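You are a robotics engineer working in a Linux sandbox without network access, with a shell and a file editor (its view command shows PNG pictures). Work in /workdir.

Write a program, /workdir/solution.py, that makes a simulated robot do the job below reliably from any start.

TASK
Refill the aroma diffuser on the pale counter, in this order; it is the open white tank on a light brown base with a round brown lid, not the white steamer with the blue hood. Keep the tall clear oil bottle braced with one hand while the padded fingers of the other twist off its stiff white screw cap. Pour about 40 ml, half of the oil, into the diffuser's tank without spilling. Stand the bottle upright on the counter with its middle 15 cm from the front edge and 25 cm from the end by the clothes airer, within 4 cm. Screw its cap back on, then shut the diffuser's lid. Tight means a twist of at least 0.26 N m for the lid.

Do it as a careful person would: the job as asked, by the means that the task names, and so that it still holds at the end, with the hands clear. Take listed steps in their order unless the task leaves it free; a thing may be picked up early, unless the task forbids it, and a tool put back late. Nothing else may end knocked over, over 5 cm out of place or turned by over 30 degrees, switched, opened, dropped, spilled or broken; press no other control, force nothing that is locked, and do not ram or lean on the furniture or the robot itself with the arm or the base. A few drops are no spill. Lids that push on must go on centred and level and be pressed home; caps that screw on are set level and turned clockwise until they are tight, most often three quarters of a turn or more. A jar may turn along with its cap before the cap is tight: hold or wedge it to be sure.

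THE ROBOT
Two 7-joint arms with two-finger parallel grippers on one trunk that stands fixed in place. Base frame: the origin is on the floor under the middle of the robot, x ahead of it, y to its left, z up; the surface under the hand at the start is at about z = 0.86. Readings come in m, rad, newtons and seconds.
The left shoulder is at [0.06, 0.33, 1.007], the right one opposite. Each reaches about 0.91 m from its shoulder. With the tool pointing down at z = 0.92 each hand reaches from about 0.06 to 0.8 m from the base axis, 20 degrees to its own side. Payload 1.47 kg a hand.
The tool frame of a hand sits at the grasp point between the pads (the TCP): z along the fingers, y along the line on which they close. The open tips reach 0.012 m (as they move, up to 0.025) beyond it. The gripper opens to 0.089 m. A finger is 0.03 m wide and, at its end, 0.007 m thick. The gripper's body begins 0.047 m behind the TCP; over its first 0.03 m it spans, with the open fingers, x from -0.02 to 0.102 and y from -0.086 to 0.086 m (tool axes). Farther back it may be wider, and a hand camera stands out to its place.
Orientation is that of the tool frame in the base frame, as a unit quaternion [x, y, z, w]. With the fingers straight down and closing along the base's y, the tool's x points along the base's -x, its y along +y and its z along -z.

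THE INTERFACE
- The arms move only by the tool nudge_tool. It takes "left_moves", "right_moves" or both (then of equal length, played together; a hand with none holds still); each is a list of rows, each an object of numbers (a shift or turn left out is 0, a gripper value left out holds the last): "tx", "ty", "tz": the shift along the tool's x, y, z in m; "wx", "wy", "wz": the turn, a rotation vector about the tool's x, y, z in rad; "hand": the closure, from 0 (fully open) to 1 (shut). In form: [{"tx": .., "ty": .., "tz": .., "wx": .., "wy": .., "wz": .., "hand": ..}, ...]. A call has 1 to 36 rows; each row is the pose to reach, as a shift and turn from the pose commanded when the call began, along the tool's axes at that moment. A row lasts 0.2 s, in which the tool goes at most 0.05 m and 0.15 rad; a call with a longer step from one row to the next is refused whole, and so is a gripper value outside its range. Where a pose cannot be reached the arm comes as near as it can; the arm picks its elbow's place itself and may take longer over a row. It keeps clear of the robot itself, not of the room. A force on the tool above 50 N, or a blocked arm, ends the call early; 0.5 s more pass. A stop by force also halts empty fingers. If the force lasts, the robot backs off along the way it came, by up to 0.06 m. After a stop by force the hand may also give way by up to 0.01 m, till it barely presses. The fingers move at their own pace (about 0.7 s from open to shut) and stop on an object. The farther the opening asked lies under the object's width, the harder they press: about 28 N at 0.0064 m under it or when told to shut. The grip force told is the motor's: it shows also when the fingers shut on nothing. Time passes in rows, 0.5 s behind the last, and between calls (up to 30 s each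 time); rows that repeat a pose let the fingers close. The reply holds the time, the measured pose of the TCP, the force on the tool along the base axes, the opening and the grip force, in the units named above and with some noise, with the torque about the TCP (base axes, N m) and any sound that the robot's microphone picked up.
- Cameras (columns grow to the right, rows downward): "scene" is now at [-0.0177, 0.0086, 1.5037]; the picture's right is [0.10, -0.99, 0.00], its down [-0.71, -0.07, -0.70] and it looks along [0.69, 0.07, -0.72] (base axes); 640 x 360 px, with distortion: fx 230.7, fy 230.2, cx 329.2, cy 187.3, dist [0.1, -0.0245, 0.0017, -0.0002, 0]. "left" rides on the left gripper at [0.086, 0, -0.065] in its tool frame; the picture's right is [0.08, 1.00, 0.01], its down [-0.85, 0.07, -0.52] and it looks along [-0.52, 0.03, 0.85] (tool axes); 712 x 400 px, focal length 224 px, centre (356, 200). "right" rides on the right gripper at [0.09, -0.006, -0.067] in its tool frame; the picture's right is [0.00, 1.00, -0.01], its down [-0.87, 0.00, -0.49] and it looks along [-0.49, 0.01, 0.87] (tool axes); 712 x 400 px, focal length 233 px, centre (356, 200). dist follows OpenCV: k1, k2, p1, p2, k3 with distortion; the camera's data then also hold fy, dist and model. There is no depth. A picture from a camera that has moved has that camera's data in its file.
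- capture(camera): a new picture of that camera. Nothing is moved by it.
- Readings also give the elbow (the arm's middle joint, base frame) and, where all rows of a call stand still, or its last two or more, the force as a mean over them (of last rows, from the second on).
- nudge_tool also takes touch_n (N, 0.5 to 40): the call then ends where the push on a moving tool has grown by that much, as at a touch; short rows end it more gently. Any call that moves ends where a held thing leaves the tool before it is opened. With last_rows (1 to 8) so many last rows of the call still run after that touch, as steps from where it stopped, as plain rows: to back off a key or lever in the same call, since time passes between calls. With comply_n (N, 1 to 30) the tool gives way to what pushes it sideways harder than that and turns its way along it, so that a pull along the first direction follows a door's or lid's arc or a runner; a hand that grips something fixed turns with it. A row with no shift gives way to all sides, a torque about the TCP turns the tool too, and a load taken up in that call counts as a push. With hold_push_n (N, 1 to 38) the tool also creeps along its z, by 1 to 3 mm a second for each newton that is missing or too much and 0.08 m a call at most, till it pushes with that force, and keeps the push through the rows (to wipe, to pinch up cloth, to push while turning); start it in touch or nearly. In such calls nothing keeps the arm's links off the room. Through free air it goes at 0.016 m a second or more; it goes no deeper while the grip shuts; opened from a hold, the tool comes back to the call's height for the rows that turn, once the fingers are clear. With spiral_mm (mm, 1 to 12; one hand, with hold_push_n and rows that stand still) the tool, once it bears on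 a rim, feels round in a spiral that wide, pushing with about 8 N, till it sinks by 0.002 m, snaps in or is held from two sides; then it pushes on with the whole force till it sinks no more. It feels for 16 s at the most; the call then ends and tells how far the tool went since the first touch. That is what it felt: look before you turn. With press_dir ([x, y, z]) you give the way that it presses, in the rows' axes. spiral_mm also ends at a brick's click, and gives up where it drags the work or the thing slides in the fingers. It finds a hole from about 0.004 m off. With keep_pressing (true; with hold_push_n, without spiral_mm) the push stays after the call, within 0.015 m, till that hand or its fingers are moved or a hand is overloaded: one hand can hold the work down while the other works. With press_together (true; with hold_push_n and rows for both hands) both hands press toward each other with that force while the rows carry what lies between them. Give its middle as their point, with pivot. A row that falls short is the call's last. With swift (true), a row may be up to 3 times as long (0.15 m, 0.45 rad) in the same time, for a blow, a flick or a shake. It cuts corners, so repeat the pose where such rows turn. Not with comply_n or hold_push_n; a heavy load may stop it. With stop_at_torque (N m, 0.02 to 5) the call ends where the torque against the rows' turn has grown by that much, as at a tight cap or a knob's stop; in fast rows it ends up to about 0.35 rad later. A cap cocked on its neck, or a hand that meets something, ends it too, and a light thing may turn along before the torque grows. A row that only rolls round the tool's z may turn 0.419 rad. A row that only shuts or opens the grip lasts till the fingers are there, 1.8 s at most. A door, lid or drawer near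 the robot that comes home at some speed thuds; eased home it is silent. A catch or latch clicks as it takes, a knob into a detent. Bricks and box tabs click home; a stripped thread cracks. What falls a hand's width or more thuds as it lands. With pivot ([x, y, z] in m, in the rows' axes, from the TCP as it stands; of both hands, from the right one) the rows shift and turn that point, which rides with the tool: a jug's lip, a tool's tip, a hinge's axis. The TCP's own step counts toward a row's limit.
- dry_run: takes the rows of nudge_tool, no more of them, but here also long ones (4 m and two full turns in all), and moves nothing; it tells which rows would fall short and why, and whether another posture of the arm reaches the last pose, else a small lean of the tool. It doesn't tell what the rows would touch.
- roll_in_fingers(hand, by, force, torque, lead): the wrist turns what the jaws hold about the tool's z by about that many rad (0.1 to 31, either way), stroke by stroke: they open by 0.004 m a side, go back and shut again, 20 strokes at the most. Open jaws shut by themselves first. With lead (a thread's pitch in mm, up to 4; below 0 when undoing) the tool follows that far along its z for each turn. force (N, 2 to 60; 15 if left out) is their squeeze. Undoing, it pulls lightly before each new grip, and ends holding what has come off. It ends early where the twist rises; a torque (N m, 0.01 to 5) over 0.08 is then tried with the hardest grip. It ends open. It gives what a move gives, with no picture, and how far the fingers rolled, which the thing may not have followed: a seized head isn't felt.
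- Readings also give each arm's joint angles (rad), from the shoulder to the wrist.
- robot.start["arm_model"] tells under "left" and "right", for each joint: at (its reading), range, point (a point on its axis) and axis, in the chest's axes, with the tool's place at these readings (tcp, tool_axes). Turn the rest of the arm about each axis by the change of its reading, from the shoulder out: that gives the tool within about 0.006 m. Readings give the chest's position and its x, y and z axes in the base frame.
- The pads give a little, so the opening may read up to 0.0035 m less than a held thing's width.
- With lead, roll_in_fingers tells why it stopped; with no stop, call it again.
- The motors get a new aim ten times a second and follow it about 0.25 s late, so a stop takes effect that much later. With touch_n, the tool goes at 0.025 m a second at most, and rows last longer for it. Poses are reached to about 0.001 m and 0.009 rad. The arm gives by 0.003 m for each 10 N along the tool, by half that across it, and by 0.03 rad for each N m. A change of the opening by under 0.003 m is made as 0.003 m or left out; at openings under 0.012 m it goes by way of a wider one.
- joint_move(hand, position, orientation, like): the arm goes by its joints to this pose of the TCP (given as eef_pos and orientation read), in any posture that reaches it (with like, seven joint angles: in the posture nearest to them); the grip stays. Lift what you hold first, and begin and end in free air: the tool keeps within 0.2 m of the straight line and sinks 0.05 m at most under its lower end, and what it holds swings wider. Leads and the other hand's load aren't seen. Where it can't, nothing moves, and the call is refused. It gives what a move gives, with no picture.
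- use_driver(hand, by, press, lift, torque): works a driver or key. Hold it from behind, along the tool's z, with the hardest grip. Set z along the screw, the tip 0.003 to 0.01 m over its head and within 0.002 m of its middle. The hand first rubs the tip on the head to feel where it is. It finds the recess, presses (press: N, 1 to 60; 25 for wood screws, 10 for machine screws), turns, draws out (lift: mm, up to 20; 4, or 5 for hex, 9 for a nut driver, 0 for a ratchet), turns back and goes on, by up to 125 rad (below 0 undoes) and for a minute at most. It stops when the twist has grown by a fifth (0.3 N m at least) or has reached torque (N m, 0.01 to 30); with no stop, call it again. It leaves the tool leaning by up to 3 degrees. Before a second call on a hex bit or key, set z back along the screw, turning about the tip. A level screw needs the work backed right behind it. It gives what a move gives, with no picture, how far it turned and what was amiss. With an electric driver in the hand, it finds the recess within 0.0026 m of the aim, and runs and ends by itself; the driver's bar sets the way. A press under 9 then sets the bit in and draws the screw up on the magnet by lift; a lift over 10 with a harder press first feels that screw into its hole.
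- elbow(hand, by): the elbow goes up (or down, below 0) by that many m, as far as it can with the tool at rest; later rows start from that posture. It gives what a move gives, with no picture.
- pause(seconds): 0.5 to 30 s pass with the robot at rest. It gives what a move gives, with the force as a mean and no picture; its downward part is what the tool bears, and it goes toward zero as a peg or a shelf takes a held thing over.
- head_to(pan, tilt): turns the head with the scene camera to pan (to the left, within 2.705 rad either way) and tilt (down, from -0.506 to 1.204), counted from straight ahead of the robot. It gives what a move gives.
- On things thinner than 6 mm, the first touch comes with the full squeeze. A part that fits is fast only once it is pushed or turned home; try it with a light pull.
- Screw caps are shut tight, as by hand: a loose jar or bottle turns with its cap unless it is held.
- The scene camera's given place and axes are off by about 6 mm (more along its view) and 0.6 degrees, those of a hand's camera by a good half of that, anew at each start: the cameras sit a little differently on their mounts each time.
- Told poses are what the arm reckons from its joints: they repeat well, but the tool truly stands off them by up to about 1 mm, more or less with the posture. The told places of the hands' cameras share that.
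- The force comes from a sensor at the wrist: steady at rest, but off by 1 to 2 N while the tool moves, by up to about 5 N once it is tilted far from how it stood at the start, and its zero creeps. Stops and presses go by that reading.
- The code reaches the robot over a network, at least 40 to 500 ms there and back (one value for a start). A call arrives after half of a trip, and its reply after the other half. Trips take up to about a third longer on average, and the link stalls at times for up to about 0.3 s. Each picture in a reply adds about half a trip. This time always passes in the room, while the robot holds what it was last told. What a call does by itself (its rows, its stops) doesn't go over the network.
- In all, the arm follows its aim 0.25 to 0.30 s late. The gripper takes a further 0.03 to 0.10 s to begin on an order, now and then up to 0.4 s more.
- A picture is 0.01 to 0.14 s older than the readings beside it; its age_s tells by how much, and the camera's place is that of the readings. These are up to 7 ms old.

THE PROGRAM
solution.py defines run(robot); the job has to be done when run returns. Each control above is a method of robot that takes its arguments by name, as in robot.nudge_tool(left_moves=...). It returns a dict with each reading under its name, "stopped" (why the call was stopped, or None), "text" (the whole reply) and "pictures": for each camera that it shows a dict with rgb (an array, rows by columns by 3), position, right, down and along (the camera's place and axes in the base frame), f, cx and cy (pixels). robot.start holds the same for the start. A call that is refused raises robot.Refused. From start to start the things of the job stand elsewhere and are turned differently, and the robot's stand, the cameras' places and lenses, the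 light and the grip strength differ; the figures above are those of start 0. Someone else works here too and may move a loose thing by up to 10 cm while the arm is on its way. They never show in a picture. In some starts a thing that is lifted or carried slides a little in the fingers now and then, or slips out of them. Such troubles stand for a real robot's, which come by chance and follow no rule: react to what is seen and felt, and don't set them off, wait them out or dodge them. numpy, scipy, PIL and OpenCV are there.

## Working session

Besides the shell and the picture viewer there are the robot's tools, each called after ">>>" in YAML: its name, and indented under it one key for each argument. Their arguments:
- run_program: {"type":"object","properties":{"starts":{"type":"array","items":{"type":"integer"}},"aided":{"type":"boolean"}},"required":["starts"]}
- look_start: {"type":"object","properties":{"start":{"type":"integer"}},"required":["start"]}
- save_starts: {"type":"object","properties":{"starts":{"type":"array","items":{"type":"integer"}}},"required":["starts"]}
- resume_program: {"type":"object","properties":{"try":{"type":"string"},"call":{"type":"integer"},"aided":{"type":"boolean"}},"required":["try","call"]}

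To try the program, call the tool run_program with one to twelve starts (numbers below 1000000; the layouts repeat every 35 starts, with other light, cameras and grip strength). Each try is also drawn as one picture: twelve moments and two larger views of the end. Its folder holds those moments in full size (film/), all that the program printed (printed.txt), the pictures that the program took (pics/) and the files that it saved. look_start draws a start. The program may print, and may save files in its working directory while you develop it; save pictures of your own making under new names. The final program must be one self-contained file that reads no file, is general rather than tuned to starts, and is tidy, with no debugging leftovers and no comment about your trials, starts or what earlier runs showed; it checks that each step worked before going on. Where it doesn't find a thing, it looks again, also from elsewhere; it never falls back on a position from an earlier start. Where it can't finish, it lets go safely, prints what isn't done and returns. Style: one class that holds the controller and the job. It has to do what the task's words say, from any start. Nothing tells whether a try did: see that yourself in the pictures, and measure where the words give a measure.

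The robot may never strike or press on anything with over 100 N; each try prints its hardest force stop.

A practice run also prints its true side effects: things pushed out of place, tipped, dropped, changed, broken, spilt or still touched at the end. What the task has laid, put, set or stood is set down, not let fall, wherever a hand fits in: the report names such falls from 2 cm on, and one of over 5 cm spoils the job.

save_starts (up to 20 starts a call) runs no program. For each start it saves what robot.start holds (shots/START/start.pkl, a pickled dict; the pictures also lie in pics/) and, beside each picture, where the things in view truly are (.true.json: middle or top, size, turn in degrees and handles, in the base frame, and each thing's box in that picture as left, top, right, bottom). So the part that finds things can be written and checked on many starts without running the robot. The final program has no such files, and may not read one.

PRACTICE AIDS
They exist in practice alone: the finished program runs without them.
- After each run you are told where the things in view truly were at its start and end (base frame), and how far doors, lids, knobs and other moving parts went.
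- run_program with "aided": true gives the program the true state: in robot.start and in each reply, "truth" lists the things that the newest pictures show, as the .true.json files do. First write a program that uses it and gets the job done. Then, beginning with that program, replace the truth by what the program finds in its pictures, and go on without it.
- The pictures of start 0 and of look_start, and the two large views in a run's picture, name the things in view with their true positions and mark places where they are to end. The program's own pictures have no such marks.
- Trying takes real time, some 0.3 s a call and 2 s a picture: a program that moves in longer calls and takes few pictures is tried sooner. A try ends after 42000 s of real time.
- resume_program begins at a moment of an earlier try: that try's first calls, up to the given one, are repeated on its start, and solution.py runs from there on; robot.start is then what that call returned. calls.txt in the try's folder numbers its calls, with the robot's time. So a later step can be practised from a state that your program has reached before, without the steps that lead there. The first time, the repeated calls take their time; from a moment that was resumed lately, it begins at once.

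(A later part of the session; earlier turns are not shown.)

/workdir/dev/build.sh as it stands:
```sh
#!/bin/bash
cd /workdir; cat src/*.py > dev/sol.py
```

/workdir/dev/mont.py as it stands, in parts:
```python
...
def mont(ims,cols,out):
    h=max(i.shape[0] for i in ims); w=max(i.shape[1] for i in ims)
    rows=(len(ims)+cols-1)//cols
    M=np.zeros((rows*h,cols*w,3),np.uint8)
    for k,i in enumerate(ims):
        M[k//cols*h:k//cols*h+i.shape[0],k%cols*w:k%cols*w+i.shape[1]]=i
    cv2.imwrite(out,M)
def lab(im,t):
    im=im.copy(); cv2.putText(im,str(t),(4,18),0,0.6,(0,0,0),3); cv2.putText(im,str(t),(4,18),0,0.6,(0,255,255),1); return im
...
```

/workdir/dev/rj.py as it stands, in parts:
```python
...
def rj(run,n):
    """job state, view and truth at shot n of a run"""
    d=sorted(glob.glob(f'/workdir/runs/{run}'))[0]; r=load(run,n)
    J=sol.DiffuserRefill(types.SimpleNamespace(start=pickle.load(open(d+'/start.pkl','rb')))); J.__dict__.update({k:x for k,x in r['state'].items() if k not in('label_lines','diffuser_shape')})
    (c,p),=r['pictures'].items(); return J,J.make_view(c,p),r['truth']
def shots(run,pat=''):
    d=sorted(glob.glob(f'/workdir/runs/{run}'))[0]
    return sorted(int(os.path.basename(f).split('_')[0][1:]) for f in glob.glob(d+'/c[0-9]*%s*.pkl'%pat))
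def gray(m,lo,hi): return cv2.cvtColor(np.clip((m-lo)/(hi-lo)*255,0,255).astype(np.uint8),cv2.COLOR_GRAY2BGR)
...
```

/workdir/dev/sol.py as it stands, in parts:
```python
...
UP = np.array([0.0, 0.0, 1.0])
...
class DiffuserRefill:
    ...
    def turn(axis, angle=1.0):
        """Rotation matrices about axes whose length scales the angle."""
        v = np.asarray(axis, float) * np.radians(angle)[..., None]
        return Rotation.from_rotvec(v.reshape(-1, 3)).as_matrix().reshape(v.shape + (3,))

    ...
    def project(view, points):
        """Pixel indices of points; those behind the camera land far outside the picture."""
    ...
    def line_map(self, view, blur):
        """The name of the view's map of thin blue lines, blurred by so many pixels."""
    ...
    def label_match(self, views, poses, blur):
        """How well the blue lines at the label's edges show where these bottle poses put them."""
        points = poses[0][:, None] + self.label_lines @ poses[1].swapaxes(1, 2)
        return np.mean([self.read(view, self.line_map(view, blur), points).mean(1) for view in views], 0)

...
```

```bash
cd /workdir/dev; cat harness.py mk.sh x3.py modes.py lg.sh rj.py mock.py mall.sh ed.py
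```

```text
# ======================= dev harness
import pickle, traceback, time, os
np.set_printoptions(precision=3, suppress=True, linewidth=220)
LOG = open("log.txt", "w")
def log(*a): print(*a, file=LOG, flush=True)
def mm(v): return (np.asarray(v) * 1e3).round(1).tolist()

class Proxy:
    def __init__(s, robot, start):
        s._r, s.start, s.Refused, s.n, s.t, s.truth = robot, start, robot.Refused, 0, 0.0, {}
        s.note(robot.start)
    def note(s, r):
        s.t = r.get("time_s", s.t)
        for t in r.get("truth") or []: s.truth[t["name"]] = dict(t, call=s.n)
    def __getattr__(s, name):
        def call(**k):
            r = getattr(s._r, name)(**k); s.n += 1; s.note(r)
            who = [f.name for f in traceback.extract_stack() if f.name not in ("call", "wrapped", "run", "<module>", "<listcomp>", "follow", "look", "attempt", "<genexpr>") and f.filename == call.__code__.co_filename]
            short = {a: (len(v) if a.endswith("moves") else v) for a, v in k.items()}
            extra = [l for l in r.get("text", "").split("\n") if any(w in l for w in ("heard", "leant", "short", "left the", "rolled", "slid"))]
            hand = k.get("hand") or ("left" if "left_moves" in k else "right" if "right_moves" in k else None)
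            st = ""
            if hand: st = "p%s w%.1f F%s" % (np.array(r[hand + "_eef_pos"]), r[hand + "_grip_width"] * 1e3, np.round(r[hand + "_wrist_force"], 1))
            log("#%d t%.1f %s %s %s %s %s %s" % (s.n, s.t, "/".join(dict.fromkeys(who)), name, list(short.values()), st, r.get("stopped") or "", extra or ""))
            return r
        return call

class Dev(DiffuserRefill):
    shots = 0
    def state(s): return {k: v for k, v in s.__dict__.items() if k not in ("robot", "dbg", "hollow", "ring", "label_lines", "diffuser_shape")}
    def look(s, camera):
        r = s.robot.capture(camera=camera); Dev.shots += 1
        who = [f.name for f in traceback.extract_stack() if f.name not in ("look", "<listcomp>")][-1]
        rd = {k: v for k, v in s.reading.items() if k not in ("pictures", "arm_model")}
        pickle.dump(dict(pictures={camera: r["pictures"][camera]}, truth=dict(s.robot.truth), call=s.robot.n, state=dict(s.state(), reading=rd)), open("c%02d_%s_%s.pkl" % (Dev.shots, camera, who), "wb"))
        log("   shot", Dev.shots)
        return s.make_view(camera, r["pictures"][camera])
    def arm_frames(s, hand, joints):
        s.dbg = joints; return super().arm_frames(hand, joints)
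    def follow(s, hand, poses, *a, **k):
        s.trace_arm(hand, s.routes(hand, [poses], 6)); q = s.dbg[0]
        try: return super().follow(hand, poses, *a, **k)
        finally:
            real = np.array(s.reading[hand + "_joint angles"])
            if np.abs(real - q).max() > 0.06: log("   joints", real.round(2), "predicted", q.round(2))
    def fit_bottle(s, views, places):
        r = super().fit_bottle(views, places); t = s.robot.truth.get("diffuser oil bottle")
        log("   bottle", r[0], "yaw %.1f match %.2f" % r[1:], *(("err", mm(r[0] + [0, 0, .1065] - t["centre"]), round(s.wrap(r[1] - t["yaw"], 90), 1), "age", s.robot.n - t["call"]) if t else ()))
        if CFG.get("TRUE") and t and t["call"] > s.robot.n - 3 and (np.linalg.norm(r[0] + [0, 0, .1065] - t["centre"]) > .02 or r[2] <= .1):
            log("   OVERRIDE"); return np.array(t["centre"]) - [0, 0, .1065], t["yaw"], 1.0
        return r
    def fit_held(s, view, guess):
        r = super().fit_held(view, guess); t = s.robot.truth.get("diffuser oil bottle"); b = s.chain(view["tool"], r[0])
        log("   held", mm(s.place(r[0], GRASP_HEIGHT * UP)), r[0][1][:, 2], "match %.2f" % r[1], *(("err(tool)", mm((s.place(b, .1065 * UP) - t["centre"]) @ view["tool"][1]), "age", s.robot.n - t["call"]) if t else ()))
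        return r
    def find_diffuser(s, *a, **k):
        r = super().find_diffuser(*a, **k); t = s.robot.truth.get("aroma diffuser"); h = s.robot.truth.get("aroma diffuser hood"); d = s.diffuser
        log("   diffuser", d, *(("err", mm(d[:3] + [0, 0, .0575] - t["centre"]), round(s.wrap(d[3] - 90 - t["yaw"]), 1), "lid", h and h["now"], "age", s.robot.n - t["call"]) if t else ()))
        return r
    def gauge_oil(s, view):
        r = super().gauge_oil(view); log("   gauge", r); return None if CFG.get("DRY") else r
    def spot_cap(s, view):
        r = super().spot_cap(view); log("   cap", r, s.robot.truth.get("lid")); return r
    def diffuser_seems_moved(s):
        r = super().diffuser_seems_moved()
        if r: log("   ALARM")
        return r
    def carry(s, poses, spin=30.0, rest=1):
        if rest < 5 or not CFG.get("FLOW"): return super().carry(poses, spin, rest)
        super().carry(poses, spin, 0); t = s.robot.t; s.look("right"); s.look("scene")
        s.reading = s.robot.pause(seconds=max(.5, rest * .2 - .7 - (s.robot.t - t)))
    def plan_pour(s):
        r = super().plan_pour(); log("   pour plan", r); return r
    def plan_lid(s):
        r = super().plan_lid(); log("   lid plan", r[:2], r[2][-1][1][:, 2]); return r
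    def tip(s, plan, tilt, *a, **k):
        log("   tip", tilt)
        if CFG.get("DRY"): s.oil = s.oil_to_keep; return
        return super().tip(plan, tilt, *a, **k)

def phase(name):
    def wrapped(s, *a, **k):
        if CFG.get("FROM") and not getattr(Dev, "live", False):
            if name != CFG["FROM"]: return
            Dev.live = True
        if name == CFG.get("STOP"): raise SystemError("stop")
        pickle.dump((s.state(), s.robot.n), open("state_%s.pkl" % name, "wb")); log("==", name, "after call", s.robot.n, "cpu %.0f" % time.process_time())
        try: return getattr(DiffuserRefill, name)(s, *a, **k)
        except (RuntimeError, s.robot.Refused) as e: log("TROUBLE", name, str(e)[:150]); raise
    setattr(Dev, name, wrapped)
for _n in ("survey", "take_bottle", "unscrew_cap", "pour_oil", "stand_bottle", "screw_cap_on", "shut_lid", "check_bottle_place"): phase(_n)

def run(robot):
    old = "/workdir/runs/%s/" % CFG.get("TRY")
    start = pickle.load(open(old + "start.pkl", "rb")) if CFG.get("FROM") else robot.start
    pickle.dump(start, open("start.pkl", "wb"))
    J = Dev(Proxy(robot, start))
    if CFG.get("FROM"):
        state, J.robot.n = pickle.load(open(old + "state_%s.pkl" % CFG["FROM"], "rb")); J.__dict__.update(state)
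    try: exec(open("/workdir/dev/" + CFG["EXP"]).read(), dict(globals(), J=J)) if CFG.get("EXP") else J.run()
    except Exception as e:
        log(traceback.format_exc()); print("FAILED", repr(e)[:200])
    print("calls", J.robot.n, "t", J.robot.t)
#!/bin/bash
# dev build: mk.sh "DRY=1, FROM='x', TRY='007_start0'"
cd /workdir; cat src/*.py > dev/sol.py; (cat dev/sol.py; echo; echo "CFG = dict($1)"; cat dev/harness.py) > solution.py; python -m py_compile solution.py
# practise the recovery: let the cap go on purpose at some point, then run on
mode=int(J.robot.start["left_eef_pos"][0]*1e4)%1000; mode=CFG["MODES"][mode]; log("MODE",mode)
once=[1]
def drop(): once.pop(); J.grip("right",0); J.grip("right",1); raise RuntimeError("practice drop")
aside,seat=J.hold_cap_aside,J.seat_cap
def a():
    if once and mode==0: drop()
    if once and mode==1: J.shift("right",[-.03,-.08,0]); drop()
    return aside()
def s():
    if once and mode==2: J.travel("right",[(J.on_counter(.16,.34,.27),J.pointing(140,80))]); drop()
    if once and mode==3: J.travel("right",[(J.on_counter(.2,.45,.07),J.pointing(70,15))]); drop()
    if once and mode==4: J.travel("right",[J.on_neck(.045)]); drop()
    if once and mode==5: J.travel("right",[(J.on_counter(.18,.55,.27),J.pointing(140,87))]); drop()
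    return seat()
J.__class__.hold_cap_aside=lambda _:a(); J.__class__.seat_cap=lambda _:s()
J.run()
import pickle,sys
print({int(pickle.load(open(f'/workdir/shots/{a.split(":")[0]}/start.pkl','rb'))["left_eef_pos"][0]*1e4)%1000:int(a.split(':')[1]) for a in sys.argv[1:]})
# brief of runs: lg.sh 011
for d in /workdir/runs/$1*; do echo "-- ${d##*/} $(grep -c 'seat_cap nudge_tool \[[0-9]*, 5\]' $d/log.txt) seats; gauge $(grep '  gauge' $d/log.txt | awk '{printf "%.0f ",$2}'); tip $(grep '  tip' $d/log.txt | awk '{printf "%.1f ",$2}'); rolls $(grep -o 'rolled: [-0-9.]*' $d/log.txt | awk '{printf "%.1f ",$2}'); $(grep -c ALARM $d/log.txt) alarms; $(tail -1 $d/printed.txt)"; grep "TROUBLE\|Error" $d/log.txt | cut -c1-170; done
from mont import *; import sol,types,pickle,glob,os
np.set_printoptions(precision=3,suppress=True,linewidth=200); UP=np.array([0,0,1.])
def rj(run,n):
    """job state, view and truth at shot n of a run"""
    d=sorted(glob.glob(f'/workdir/runs/{run}'))[0]; r=load(run,n)
    J=sol.DiffuserRefill(types.SimpleNamespace(start=pickle.load(open(d+'/start.pkl','rb')))); J.__dict__.update({k:x for k,x in r['state'].items() if k not in('label_lines','diffuser_shape')})
    (c,p),=r['pictures'].items(); return J,J.make_view(c,p),r['truth']
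def shots(run,pat=''):
    d=sorted(glob.glob(f'/workdir/runs/{run}'))[0]
    return sorted(int(os.path.basename(f).split('_')[0][1:]) for f in glob.glob(d+'/c[0-9]*%s*.pkl'%pat))
def gray(m,lo,hi): return cv2.cvtColor(np.clip((m-lo)/(hi-lo)*255,0,255).astype(np.uint8),cv2.COLOR_GRAY2BGR)
def dots(im,u,c=(0,0,255),fx=1,o=(0,0),r=1):
    for p in (u.reshape(-1,2)-o+.5)*fx-.5:
        if np.all(np.abs(p)<5000): cv2.circle(im,tuple(int(round(x)) for x in p),r,c,-1)
    return im
# kinematic mock: checks planning/motion logic with true places, no pictures
from mont import *; from lay import *; import time,sol,traceback
from scipy.spatial.transform import Rotation as Rot
np.set_printoptions(precision=2,suppress=True,linewidth=200); UP=np.array([0,0,1.])
class Bot:
    class Refused(Exception): pass
    def __init__(s,st): s.start=st; s.r={k:v for k,v in st.items() if k!='pictures'}; s.t=0; s.worst={}
    def nudge_tool(s,touch_n=None,**kw):
        (k,rows),=kw.items(); h=k.split('_')[0]; J=s.J; assert len(rows)<=36
        A=np.array([[r.get(c,0) for c in('tx','ty','tz','wx','wy','wz')] for r in rows]); R=Rot.from_rotvec(np.vstack([[0,0,0],A[:,3:]]))
        assert np.linalg.norm(np.diff(np.vstack([[0,0,0],A[:,:3]]),axis=0),axis=1).max()<=.05 and (R[:-1].inv()*R[1:]).magnitude().max()<=(.15 if np.abs(A[:,:5]).max()>0 else .419)
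        P=J.chain(J.pose(h),(A[:,:3],R[1:].as_matrix())); fa,sp=J.trace_arm(h,(P[0][None],P[1][None])); q=J.dbg[-1]
        room=J.rate_paths(h,(P[0][None],P[1][None]),J.loaded_balls()[np.r_[:13,14:19]] if h=='left' and J.held is not None else sol.HAND_BALLS,s.nb)[0]
        who=[f.name for f in traceback.extract_stack() if f.filename.endswith('sol.py')][1]
        s.worst[who]=min(s.worst.get(who,99),int(room*1e3))
        if room<-.002 and os.environ.get('V'): print('   ',who,h,int(room*1e3),J.why())
        (p,Rm),_,_=J.arm_frames(h,q); s.r=dict(s.r); s.r.update({h+'_eef_pos':p[0],h+'_orientation':Rot.from_matrix(Rm[0]).as_quat(),h+'_joint angles':q[0],'stopped':None})
        if 'hand' in rows[-1]: s.r[h+'_grip_width']=max(.089*(1-rows[-1]['hand']),.066 if h=='left' else .037)
        if touch_n and touch_n<=5 and who!='shut_lid': s.r['stopped']='the force on the tool changed'
        s.t+=.2*len(rows)+.7; return s.r
    def elbow(s,hand,by):
        J=s.J; lo,hi=np.transpose(s.start['arm_model'][hand]['range']); P=J.pose(hand); P=(P[0][None,None],P[1][None,None])
        for _ in range(40):
            q=np.array(s.r[hand+'_joint angles'])[None]; tool,pt,ln=J.arm_frames(hand,q)
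            n=np.linalg.svd(np.concatenate([np.cross(ln,tool[0][:,None]-pt),ln],2)[0].T)[2][-1]; g=np.cross(ln[0,:3],pt[0,3]-pt[0,:3])[:,2]@n[:3]
            q2=q[0]+n*np.clip(g*10,-.1,.1)
            if np.min([q2-lo,hi-q2])<.05: break
            s.r=J.reading=dict(s.r,**{hand+'_joint angles':q2}); J.trace_arm(hand,P); s.r[hand+'_joint angles']=J.dbg[-1][0]
        s.t+=2; return s.r
    def roll_in_fingers(s,**k): s.t+=30; return {**s.r,'stopped':'come off, rose to the torque','fingers rolled':4}
    def pause(s,seconds): s.t+=seconds; return s.r
class M(sol.DiffuserRefill):
    def look(s,c): return None
    def arm_frames(s,h,q): s.qs.append(q); return super().arm_frames(h,q)
    def trace_arm(s,h,P):
        s.qs=[]; r=super().trace_arm(h,P); s.dbg=s.qs[3::4]; return r
    def gauge_oil(s,v): return None
    def diffuser_seems_moved(s): return False
    def inspect_lid(s):
        super().inspect_lid(); s.n=getattr(s,'n',0)+1; return s.n>1
    def check_bottle_place(s): pass
    def attempt(s,step): step()
    def rate_paths(s,*a,**k):
        r=super().rate_paths(*a,**k); s.last=(a,k,r)
        if os.environ.get('V') and len(r)>1 and r.max()<.01 and 'plan_pour' not in [f.name for f in traceback.extract_stack()]: print('  plan',a[0],len(r),int(r.max()*1e3),s.why())
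        return r
    def why(s):
        (h,P,balls,things),k,r=s.last; i=r.argmax(); P=(P[0][i:i+1],P[1][i:i+1]); fa,sp=s.trace_arm(h,P); f=k.get('first',0)
        c=np.concatenate([P[0][:,:,None]+balls[:,:3]@P[1].swapaxes(2,3),fa],2)[0,f:]; d=s.room_distance(c,things,k.get('lid',True))-np.r_[balls[:,3],.048,.048,.052,.06,.075,.048,.048]
        if sp[0,f:].min()<d.min(): j=sp[0,f:].argmin(); return 'spare',int(j),len(c),s.dbg[f:][j][0]
        j,b=np.unravel_index(d.argmin(),d.shape); return 'ball',int(b if b<len(balls) else b-len(balls)+100),int(j),(c[j,b]-s.corner)@s.counter_axes,s.dbg[f:][j][0]
    def survey(s):
        for h in('right','left'): s.follow(h,[s.post(h)])
        s.raise_left_elbow()
    def find_diffuser(s,*a,**k): return 0
    def find_bottle(s,*a,**k): return s.bot
    def fit_held(s,v,g): return g,1
    def plan_pour(s):
        r=super().plan_pour(); s.log.append(('pour',int(r[1]*1e3),(r[0][0]*[1,1,1e3,1e3,1e3,1e2,1e2,1e2]).round().astype(int).tolist())); return r
    def plan_lid(s):
        r=super().plan_lid(); s.log.append((r[1],int(r[0]*1e3),int(s.wrap(s.azimuth(r[2][-1][1][:,1])+90-s.diffuser[3])),int(np.degrees(np.arcsin(-r[2][-1][1][2,2]))))); return r
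    def grip(s,h,c):
        if h=='right' and s.held is None and len(s.neighbours)==2:
            if c: s.g=s.pose(h)
            else: p,R=s.pose(h); d=(p-s.g[0])*[1,1,0]; a=s.azimuth(R[:,0])-s.azimuth(s.g[1][:,0]); s.bot=(s.bot[0]+d,s.bot[1]+a); s.log.append(('reset',(d[:2]*100).round().tolist(),int(s.wrap(a))))
        return super().grip(h,c)
if __name__=='__main__':
  for n in [int(a) for a in sys.argv[1:]] or range(35):
    if not truth(n): continue
    K,T=truejob(n); b=Bot(K.robot.start); J=b.J=M(b); J.log=[]; b.nb=list(K.neighbours)
    for k in('corner','counter_axes','diffuser','neighbours'): setattr(J,k,getattr(K,k))
    J.bot=np.array(T['diffuser oil bottle']['centre'])-[0,0,.1065],T['diffuser oil bottle']['yaw']
    try: J.run()
    except RuntimeError as e: J.log.append(str(e))
    print(n,int(b.t),list(b.worst.values()),str(J.log).replace(' ',''))
cd /workdir/dev; ./build.sh; (python mock.py $(seq 0 17) > /tmp/m1 2>&1 & python mock.py $(seq 18 34) > /tmp/m2 2>&1; wait); cat /tmp/m1 /tmp/m2 | grep -v "^Done\|^ *[~^]*$" | cut -c1-170 | tail -40
import glob
def sub(old,new,count=1):
    hits=[f for f in sorted(glob.glob('/workdir/src/*.py')) if old in open(f).read()]
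    n=sum(open(f).read().count(old) for f in hits)
    assert n==count or (count==0 and n),(n,old[:70])
    for f in hits: s=open(f).read(); open(f,'w').write(s.replace(old,new))
def method(name,new):
    import re
    for f in sorted(glob.glob('/workdir/src/*.py')):
        s=open(f).read(); m=re.search(r'^(    @\w+\n)?    def %s\(.*?(?=^    (@|def |# ---)|^\ndef |\Z)'%name,s,re.S|re.M)
        if m: open(f,'w').write(s[:m.start()]+(new.strip('\n')+'\n\n' if new else '')+s[m.end():]); return
    assert 0,name
```

```bash
cd /workdir; bash dev/lg.sh 012; for s in 34 16 22; do echo ---- $s; grep -n -A14 "practice drop" runs/012_start$s/log.txt | cut -c1-230 | head -24; done
```

```text
-- 012_start12 0 seats; gauge ; tip ; rolls ; 0 alarms; calls 19 t 36.4
TROUBLE take_bottle the right hand has no room to move
TROUBLE take_bottle the right hand has no room to move
TROUBLE take_bottle the right hand has no room to move
TROUBLE take_bottle the right hand has no room to move
-- 012_start13 0 seats; gauge ; tip ; rolls ; 0 alarms; calls 58 t 51.7
TROUBLE take_bottle the bottle was not found standing
TROUBLE take_bottle the bottle was not found standing
TROUBLE take_bottle the bottle was not found standing
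TROUBLE take_bottle the bottle was not found standing
-- 012_start16 0 seats; gauge 79 79 80 80 ; tip 104.6 ; rolls -7.2 ; 0 alarms; calls 103 t 204.0
TROUBLE screw_cap_on practice drop
TROUBLE stand_bottle stopped in row 13 (right hand): the held thing left the tool; the commanded pose is now the measured one
TROUBLE screw_cap_on stopped in row 13 (right hand): the held thing left the tool; the commanded pose is now the measured one
TROUBLE screw_cap_on the right hand has no room to move
TROUBLE screw_cap_on the right hand has no room to move
-- 012_start22 0 seats; gauge 80 80 79 79 ; tip 104.6 ; rolls -4.2 ; 0 alarms; calls 89 t 171.7
TROUBLE screw_cap_on practice drop
TROUBLE stand_bottle the right hand has no room to move
TROUBLE screw_cap_on the right hand has no room to move
TROUBLE screw_cap_on the right hand has no room to move
TROUBLE screw_cap_on the right hand has no room to move
-- 012_start33 0 seats; gauge 78 79 79 79 ; tip 104.6 ; rolls -4.0 4.6 ; 0 alarms; calls 108 t 261.1
TROUBLE screw_cap_on practice drop
-- 012_start34 0 seats; gauge 79 80 79 79 ; tip 104.6 ; rolls -4.0 ; 0 alarms; calls 103 t 206.5
TROUBLE screw_cap_on stopped in row 6 (right hand): the held thing left the tool; the commanded pose is now the measured one
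TROUBLE stand_bottle the right hand has no room to move
TROUBLE screw_cap_on the right hand has no room to move
TROUBLE screw_cap_on the right hand has no room to move
TROUBLE screw_cap_on the right hand has no room to move
---- 34
---- 16
140:TROUBLE screw_cap_on practice drop
141-== screw_cap_on after call 69 cpu 11
142-#70 t130.6 screw_cap_on/grip_at_neck/withdraw/grip nudge_tool [2] p[ 0.361 -0.023  1.127] w88.9 F[ 0.2  0.1 -0.1]  
143-#71 t134.5 screw_cap_on/grip_at_neck/withdraw/travel nudge_tool [16] p[ 0.369 -0.323  1.167] w88.9 F[0.2 0.2 0.2]  
144-#72 t138.6 screw_cap_on/grip_at_neck/travel nudge_tool [17] p[0.352 0.065 1.116] w88.9 F[ 0.1 -0.3  0. ]  
145-#73 t141.0 screw_cap_on/grip_at_neck nudge_tool [9] p[0.353 0.064 1.065] w88.9 F[ 0.  -0.2 -0.1]  
146-#74 t142.6 screw_cap_on/grip_at_neck/grip nudge_tool [2] p[0.353 0.065 1.065] w30.8 F[ 0.1  2.2 -0.1]  
147-#75 t144.0 screw_cap_on/grip_at_neck/withdraw/grip nudge_tool [2] p[0.354 0.063 1.065] w88.9 F[-0.3  0.3  0.2]  
148-#76 t146.8 screw_cap_on/grip_at_neck/withdraw/shift nudge_tool [11] p[0.353 0.064 1.151] w88.9 F[ 0.2 -0.3 -0.3]  
149-#77 t150.9 screw_cap_on/grip_at_neck/withdraw/travel nudge_tool [17] p[ 0.369 -0.324  1.168] w88.9 F[0.  0.  0.3]  
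150-== stand_bottle after call 77 cpu 11
151-#78 t153.3 screw_cap_on/stand_bottle/fetch_cap/lift_bottle/shift nudge_tool [9] p[0.351 0.069 0.966] w64.2 F[-0.1  0.  -0.5]  
152-#79 t153.3 screw_cap_on/stand_bottle/fetch_cap/lift_bottle/check_hold capture ['left']   
153-   shot 37
154-   held [-3.4, 0.0, 3.3] [ 1.     0.    -0.007] match 0.56 err(tool) [-0.2, -0.2, -0.5] age 0
---- 22
124:TROUBLE screw_cap_on practice drop
125-== screw_cap_on after call 61 cpu 9
126-#62 t111.9 screw_cap_on/grip_at_neck/withdraw/grip nudge_tool [2] p[ 0.383 -0.065  0.936] w88.9 F[-0.1  1.7  0.8]  
127-#63 t114.8 screw_cap_on/grip_at_neck/withdraw/shift nudge_tool [11] p[ 0.355 -0.142  0.958] w88.9 F[-0.6  1.7  0.9]  
128-#64 t117.5 screw_cap_on/grip_at_neck/withdraw/travel nudge_tool [10] p[ 0.353 -0.255  1.176] w88.9 F[-0.3  1.3  0.7]  
129-#65 t121.7 screw_cap_on/grip_at_neck/travel nudge_tool [17] p[0.333 0.131 1.123] w88.9 F[-0.1 -0.1 -0.1]  
130-#66 t123.9 screw_cap_on/grip_at_neck nudge_tool [8] p[0.333 0.131 1.075] w88.9 F[-0.1  0.   0. ]  
131-#67 t126.1 screw_cap_on/grip_at_neck/grip nudge_tool [2] p[0.333 0.132 1.076] w30.4 F[0.  2.1 0.1]  
132-#68 t127.5 screw_cap_on/grip_at_neck/withdraw/grip nudge_tool [2] p[0.334 0.131 1.075] w88.4 F[ 0.  -0.3 -0.1]  
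133-#69 t130.4 screw_cap_on/grip_at_neck/withdraw/shift nudge_tool [11] p[0.334 0.131 1.161] w88.4 F[-0.1 -0.1 -0.2]  
134-#70 t134.6 screw_cap_on/grip_at_neck/withdraw/travel nudge_tool [17] p[ 0.354 -0.255  1.176] w88.4 F[-0.2  1.5  0.7]  
135-== stand_bottle after call 70 cpu 9
136-#71 t137.0 screw_cap_on/stand_bottle/fetch_cap/lift_bottle/shift nudge_tool [9] p[0.333 0.138 0.971] w63.2 F[ 0.5 -2.2 -4.8]  
137-#72 t137.0 screw_cap_on/stand_bottle/fetch_cap/lift_bottle/check_hold capture ['left']   
138-   shot 31
```

```bash
cd /workdir; echo ---- 13; cut -c1-200 runs/012_start13/log.txt | grep -v "shot\|capture" | head -30; echo ---- 12;  cut -c1-200 runs/012_start12/log.txt | grep -v "shot\|capture" | head -40
```

```text
---- 13
MODE 1
== survey after call 0 cpu 0
#1 t5.2 survey nudge_tool [21] p[ 0.337 -0.339  1.17 ] w88.8 F[ 0.   0.2 -0.3]  
#2 t10.0 survey nudge_tool [20] p[0.385 0.149 1.11 ] w88.8 F[ 0.1 -0.2 -1. ]  
#3 t11.1 survey/raise_left_elbow elbow ['left', 0.3] p[0.385 0.149 1.11 ] w88.8 F[ 0.3 -0.2 -1.2]  
   diffuser [ 0.608 -0.034  0.856  1.736 89.606 -0.487  0.491] err [-3.9, 0.3, 3.3] -0.3 lid 91.4 age 0
== take_bottle after call 6 cpu 2
   bottle [0.427 0.219 0.852] yaw -12.5 match 0.12 err [-0.7, 378.3, -0.6] 23.5 age 0
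   bottle [0.454 0.211 0.86 ] yaw 4.3 match 0.00 err [25.5, 370.3, 7.5] 40.3 age 0
   bottle [0.428 0.22  0.852] yaw 80.2 match 0.12 err [0.3, 378.6, -0.2] 26.2 age 0
   bottle [0.448 0.21  0.86 ] yaw -1.1 match 0.00 err [19.7, 369.2, 7.4] 34.9 age 0
#13 t16.4 take_bottle/find_bottle nudge_tool [7] p[0.411 0.098 1.19 ] w88.8 F[-0.3 -0.3 -0.6]  
   bottle [ 0.426 -0.159  0.856] yaw 61.4 match 0.08 err [-1.5, 0.2, 4.0] 7.4 age 0
#17 t18.9 take_bottle/find_bottle nudge_tool [4] p[0.409 0.099 1.189] w88.8 F[ 0.1 -0.1 -0.5]  
TROUBLE take_bottle the bottle was not found standing
== take_bottle after call 17 cpu 4
#18 t21.0 take_bottle/withdraw/travel nudge_tool [7] p[0.387 0.15  1.11 ] w88.8 F[ 0.3 -0.1 -1.1]  
#19 t21.9 take_bottle/withdraw/raise_left_elbow elbow ['left', 0.3] p[0.387 0.15  1.11 ] w88.8 F[ 0.3 -0.1 -1.3]  
   bottle [0.429 0.221 0.851] yaw -10.0 match 0.11 err [0.9, 380.3, -1.4] 26.0 age 0
   bottle [0.421 0.209 0.86 ] yaw 7.0 match 0.00 err [-7.4, 367.5, 7.8] 43.0 age 0
   bottle [0.428 0.22  0.854] yaw -14.9 match 0.12 err [0.2, 379.2, 1.0] 21.1 age 0
   bottle [0.419 0.208 0.859] yaw 5.4 match 0.00 err [-9.3, 367.0, 6.8] 41.4 age 0
#26 t26.1 take_bottle/find_bottle nudge_tool [7] p[0.41  0.098 1.19 ] w88.8 F[ 0.2 -0.2 -0.5]  
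   bottle [0.774 0.205 0.85 ] yaw 39.6 match 0.09 err [345.9, 364.1, -2.4] -14.4 age 0
#30 t28.6 take_bottle/find_bottle nudge_tool [4] p[0.41  0.098 1.19 ] w88.8 F[-0.1 -0.2 -0.8]  
TROUBLE take_bottle the bottle was not found standing
== take_bottle after call 30 cpu 7
#31 t30.8 take_bottle/withdraw/travel nudge_tool [7] p[0.386 0.151 1.11 ] w88.8 F[ 0.3 -0.5 -0.9]  
#32 t31.7 take_bottle/withdraw/raise_left_elbow elbow ['left', 0.3] p[0.386 0.151 1.11 ] w88.8 F[ 0.2 -0.5 -0.9]  
   bottle [0.429 0.221 0.853] yaw -14.7 match 0.12 err [1.5, 379.9, 1.0] 21.3 age 0
---- 12
MODE 0
== survey after call 0 cpu 0
#1 t5.2 survey nudge_tool [21] p[ 0.443 -0.222  1.17 ] w88.9 F[ 0.   0.  -0.3]  
#2 t10.2 survey nudge_tool [20] p[0.385 0.265 1.11 ] w88.9 F[-0.1 -0.2  0. ]  
#3 t11.7 survey/raise_left_elbow elbow ['left', 0.3] p[0.385 0.265 1.11 ] w88.9 F[ 0.2 -0.5  0. ]  
   diffuser [ 0.643  0.177  0.865 17.191 86.804  0.145  0.006] err [0.5, -0.8, 1.4] 0.2 lid 90.1 age 0
== take_bottle after call 6 cpu 2
   bottle [0.492 0.079 0.864] yaw 49.0 match 0.26 err [-0.5, 1.0, 0.8] 1.0 age 0
#10 t19.3 take_bottle/make_room/move_by_cap/travel nudge_tool [13] p[0.491 0.079 1.131] w88.9 F[-0.2  0.2 -0.1]  
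   bottle [0.491 0.08  0.866] yaw 48.3 match 0.20 err [-0.8, 2.1, 2.0] 0.3 age 0
#14 t23.9 take_bottle/make_room/move_by_cap nudge_tool [9] p[0.491 0.079 1.073] w88.9 F[-0.2  0.3 -0.2]  
#15 t26.1 take_bottle/make_room/move_by_cap/grip nudge_tool [2] p[0.491 0.079 1.073] w36.7 F[-0.1  0.3 -0.2]  
#16 t29.2 take_bottle/make_room/move_by_cap nudge_tool [11] p[0.491 0.079 1.08 ] w36.7 F[ 0.   0.3 -1. ]  
#17 t32.0 take_bottle/make_room/move_by_cap/shift nudge_tool [11, 4] p[0.491 0.08  1.073] w36.7 F[-0.1  0.3  0.1] stopped in row 10 (right hand): the force on the tool changed by as much as was asked;
#18 t33.6 take_bottle/make_room/move_by_cap/withdraw/grip nudge_tool [2] p[0.491 0.08  1.073] w88.6 F[ 0.   0.4 -0.1]  
#19 t36.4 take_bottle/make_room/move_by_cap/withdraw/shift nudge_tool [11] p[0.491 0.079 1.15 ] w88.6 F[-0.1  0.2 -0.2]  ['right hand out of reach, approached as far as the arm can: row 9 (row 9: the 
TROUBLE take_bottle the right hand has no room to move
== take_bottle after call 19 cpu 3
TROUBLE take_bottle the right hand has no room to move
== take_bottle after call 19 cpu 3
TROUBLE take_bottle the right hand has no room to move
== take_bottle after call 19 cpu 3
TROUBLE take_bottle the right hand has no room to move
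```

```bash
cd /workdir/dev; cat mont.py; ./build.sh; cat > /tmp/a.py <<'E'
import sys; sys.path.insert(0,'/workdir/dev')
from rj import *
ims=[]
for n in (4,5,6):
    J,v,T=rj('012_start13',n); t=T['diffuser oil bottle']; foot=np.array(t['centre'])-[0,0,.1065]
    for b in (1,2,3): print(v['camera'],b,J.label_match([v],(foot[None],J.turn(UP,np.array([t['yaw']]))),b), J.label_match([v],(np.array([[.427,.219,.852]]),J.turn(UP,np.array([-12.5]))),b))
    im=cv2.cvtColor(v['rgb'],cv2.COLOR_RGB2BGR).copy()
    ims.append(cv2.resize(im,(712,400))); ims.append(cv2.resize(gray(v[J.line_map(v,1)],-.3,1),(712,400)))
cv2.imwrite('/tmp/o.png',np.vstack([np.hstack(ims[i:i+2]) for i in (0,2,4)]))
E
python /tmp/a.py
```

```text
import cv2,numpy as np,sys
def mont(ims,cols,out):
    h=max(i.shape[0] for i in ims); w=max(i.shape[1] for i in ims)
    rows=(len(ims)+cols-1)//cols
    M=np.zeros((rows*h,cols*w,3),np.uint8)
    for k,i in enumerate(ims):
        M[k//cols*h:k//cols*h+i.shape[0],k%cols*w:k%cols*w+i.shape[1]]=i
    cv2.imwrite(out,M)
def lab(im,t):
    im=im.copy(); cv2.putText(im,str(t),(4,18),0,0.6,(0,0,0),3); cv2.putText(im,str(t),(4,18),0,0.6,(0,255,255),1); return im
def pics(run,names,cols=3,crop=None,fx=1.0,out='/workdir/view/a.jpg'):
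    import glob
    d=glob.glob(f'/workdir/runs/{run}*')[0]+'/pics/'; ims=[]
    for n in names:
        f=glob.glob(d+(('%03d'%n) if isinstance(n,int) else n)+'*.png')[0]; im=cv2.imread(f)
        if crop: im=im[crop[1]:crop[3],crop[0]:crop[2]]
        ims.append(lab(cv2.resize(im,None,fx=fx,fy=fx,interpolation=cv2.INTER_CUBIC),f.split('/')[-1][:-4]))
    mont(ims,cols,out)
def load(run,n):
    import glob,pickle
    d=sorted(glob.glob(f'/workdir/runs/{run}'))[0]; f=glob.glob(d+'/c%02d_*.pkl'%n)[0]
    r=pickle.load(open(f,'rb')); r['pic']=list(r['pictures'].values())[0]; r['name']=f.split('/')[-1][:-4]; return r
def caps(run,ns,cols=3,crop=None,fx=1.0,out='/workdir/view/a.jpg'):
    ims=[]
    for n in ns:
        r=load(run,n); im=r['pic']['rgb'][:,:,::-1]
        if crop: im=im[crop[1]:crop[3],crop[0]:crop[2]]
        ims.append(lab(cv2.resize(im,None,fx=fx,fy=fx,interpolation=cv2.INTER_CUBIC),r['name']))
    mont(ims,cols,out)
def proj(p,X):
    X=np.asarray(X,float)-p['position']; z=X@p['along']; x=X@p['right']/z; y=X@p['down']/z
    if 'dist' in p:
        k1,k2,p1,p2,k3=p['dist']; r=x*x+y*y; g=1+k1*r+k2*r*r+k3*r**3
        x,y=x*g+2*p1*x*y+p2*(r+2*x*x),y*g+p1*(r+2*y*y)+2*p2*x*y
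    return np.stack([p['cx']+p['f']*x,p['cy']+p.get('fy',p['f'])*y],-1)
def ortho(p,o,ex,ey,xr,yr,s=4000,grid=0.01):
    xs=np.arange(xr[0],xr[1],1/s); ys=np.arange(yr[1],yr[0],-1/s)
    X=np.array(o)+xs[None,:,None]*np.array(ex)+ys[:,None,None]*np.array(ey); u=(proj(p,X)-0.5).astype(np.float32)
    im=cv2.remap(p['rgb'][:,:,::-1],u[...,0],u[...,1],cv2.INTER_CUBIC)
    for gx in np.arange(np.ceil(xr[0]/grid),xr[1]/grid):
        for gy in np.arange(np.ceil(yr[0]/grid),yr[1]/grid):
            c=(int(round((gx*grid-xr[0])*s)),int(round((yr[1]-gy*grid)*s))); cv2.circle(im,c,1,(0,0,255) if gx==0 or gy%5==0 else (0,200,0),-1)
            if gx==np.ceil(xr[0]/grid): cv2.putText(im,str(int(gy)),(c[0]+2,c[1]+4),0,0.35,(255,0,0),1)
    return im
def job(s):
    import sol,types,pickle
    st=pickle.load(open(f'/workdir/shots/{s}/start.pkl','rb')); J=sol.DiffuserRefill(types.SimpleNamespace(start=st))
    for h in sol.HANDS: J.calibrate_camera(J.make_view(h,st['pictures'][h]))
    return J
scene 1 [-0.009] [0.15]
scene 2 [0.029] [0.187]
scene 3 [0.056] [0.196]
left 1 [0.077] [-0.]
left 2 [0.076] [-0.001]
left 3 [0.072] [-0.001]
right 1 [0.11] [0.214]
right 2 [0.132] [0.244]
right 3 [0.141] [0.242]
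```

View /tmp/o.png

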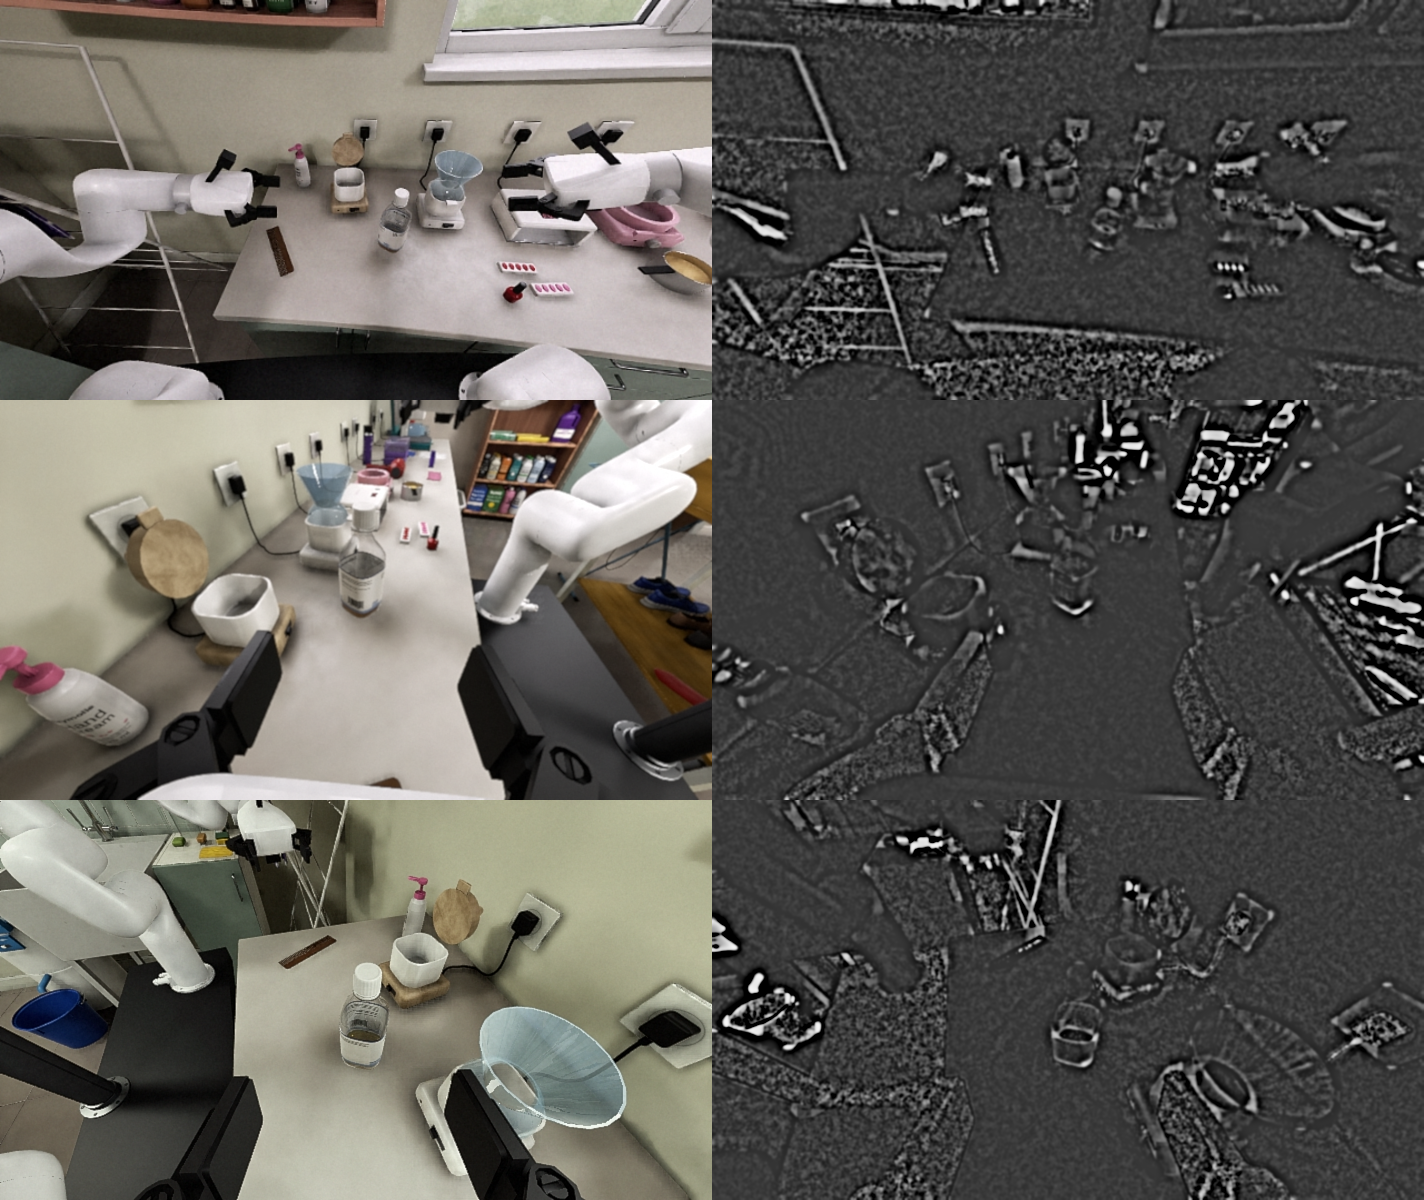

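```bash
cd /workdir/dev; cat > /tmp/a.py <<'E'
import sys; sys.path.insert(0,'/workdir/dev')
from rj import *
ims=[]
for d in sorted(glob.glob('/workdir/runs/0*'))[7:]:
    run=d.split('/')[-1]; ns=shots(run,'find_bottle')[:3]
    if len(ns)<3: continue
    out=[];row=[]
    for n in ns:
        J,v,T=rj(run,n); t=T.get('diffuser oil bottle')
        if not t: break
        foot=np.array(t['centre'])-[0,0,.1065]
        out.append(J.label_match([v],(foot[None],J.turn(UP,np.array([t['yaw']]))),2)[0])
        c=J.project(v,foot+.1*UP); r=v['f']*.12/((foot+.1*UP-v['position'])@v['along'])
        M=np.float32([[80/r,0,50-c[0]*80/r],[0,80/r,80-c[1]*80/r]])
        row.append(cv2.warpAffine(v['rgb'][:,:,::-1].copy(),M,(100,160),flags=cv2.INTER_CUBIC))
    if row: ims.append(lab(np.hstack(row),run[9:])); print(run,np.round(out,2),end='; ')
mont(ims,5,'/tmp/o.png')
E
python /tmp/a.py
```

```text
008_start1 [0.19 0.21 0.16]; 008_start11 [0.13 0.25 0.21]; 008_start14 [0.11 0.24 0.3 ]; 008_start18 [-0.04  0.22  0.29]; 008_start4 [0.17 0.26 0.21]; 008_start5 [0.07 0.33 0.16]; 008_start7 [0.07 0.16 0.19]; 008_start8 [0.09 0.16 0.14]; 008_start9 [0.1  0.24 0.19]; 009_start11 [0.13 0.27 0.22]; 009_start2 [0.26 0.25 0.45]; 009_start30 [-0.07  0.15  0.15]; 009_start9 [0.1  0.23 0.19]; 010_start41 [0.17 0.31 0.17]; 010_start45 [0.16 0.15 0.19]; 010_start54 [0.19 0.29 0.19]; 010_start55 [0.23 0.3  0.34]; 010_start61 [0.23 0.27 0.24]; 010_start63 [0.08 0.29 0.21]; 011_start18 [-0.03  0.22  0.29]; 011_start27 [0.18 0.14 0.14]; 011_start34 [0.11 0.22 0.23]; 011_start7 [0.06 0.16 0.18]; 012_start12 [0.07 0.44 0.28]; 012_start13 [0.03 0.08 0.13]; 012_start16 [0.05 0.2  0.27]; 012_start22 [0.15 0.3  0.26]; 012_start33 [0.27 0.18 0.42]; 012_start34 [0.11 0.22 0.22]; 
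```

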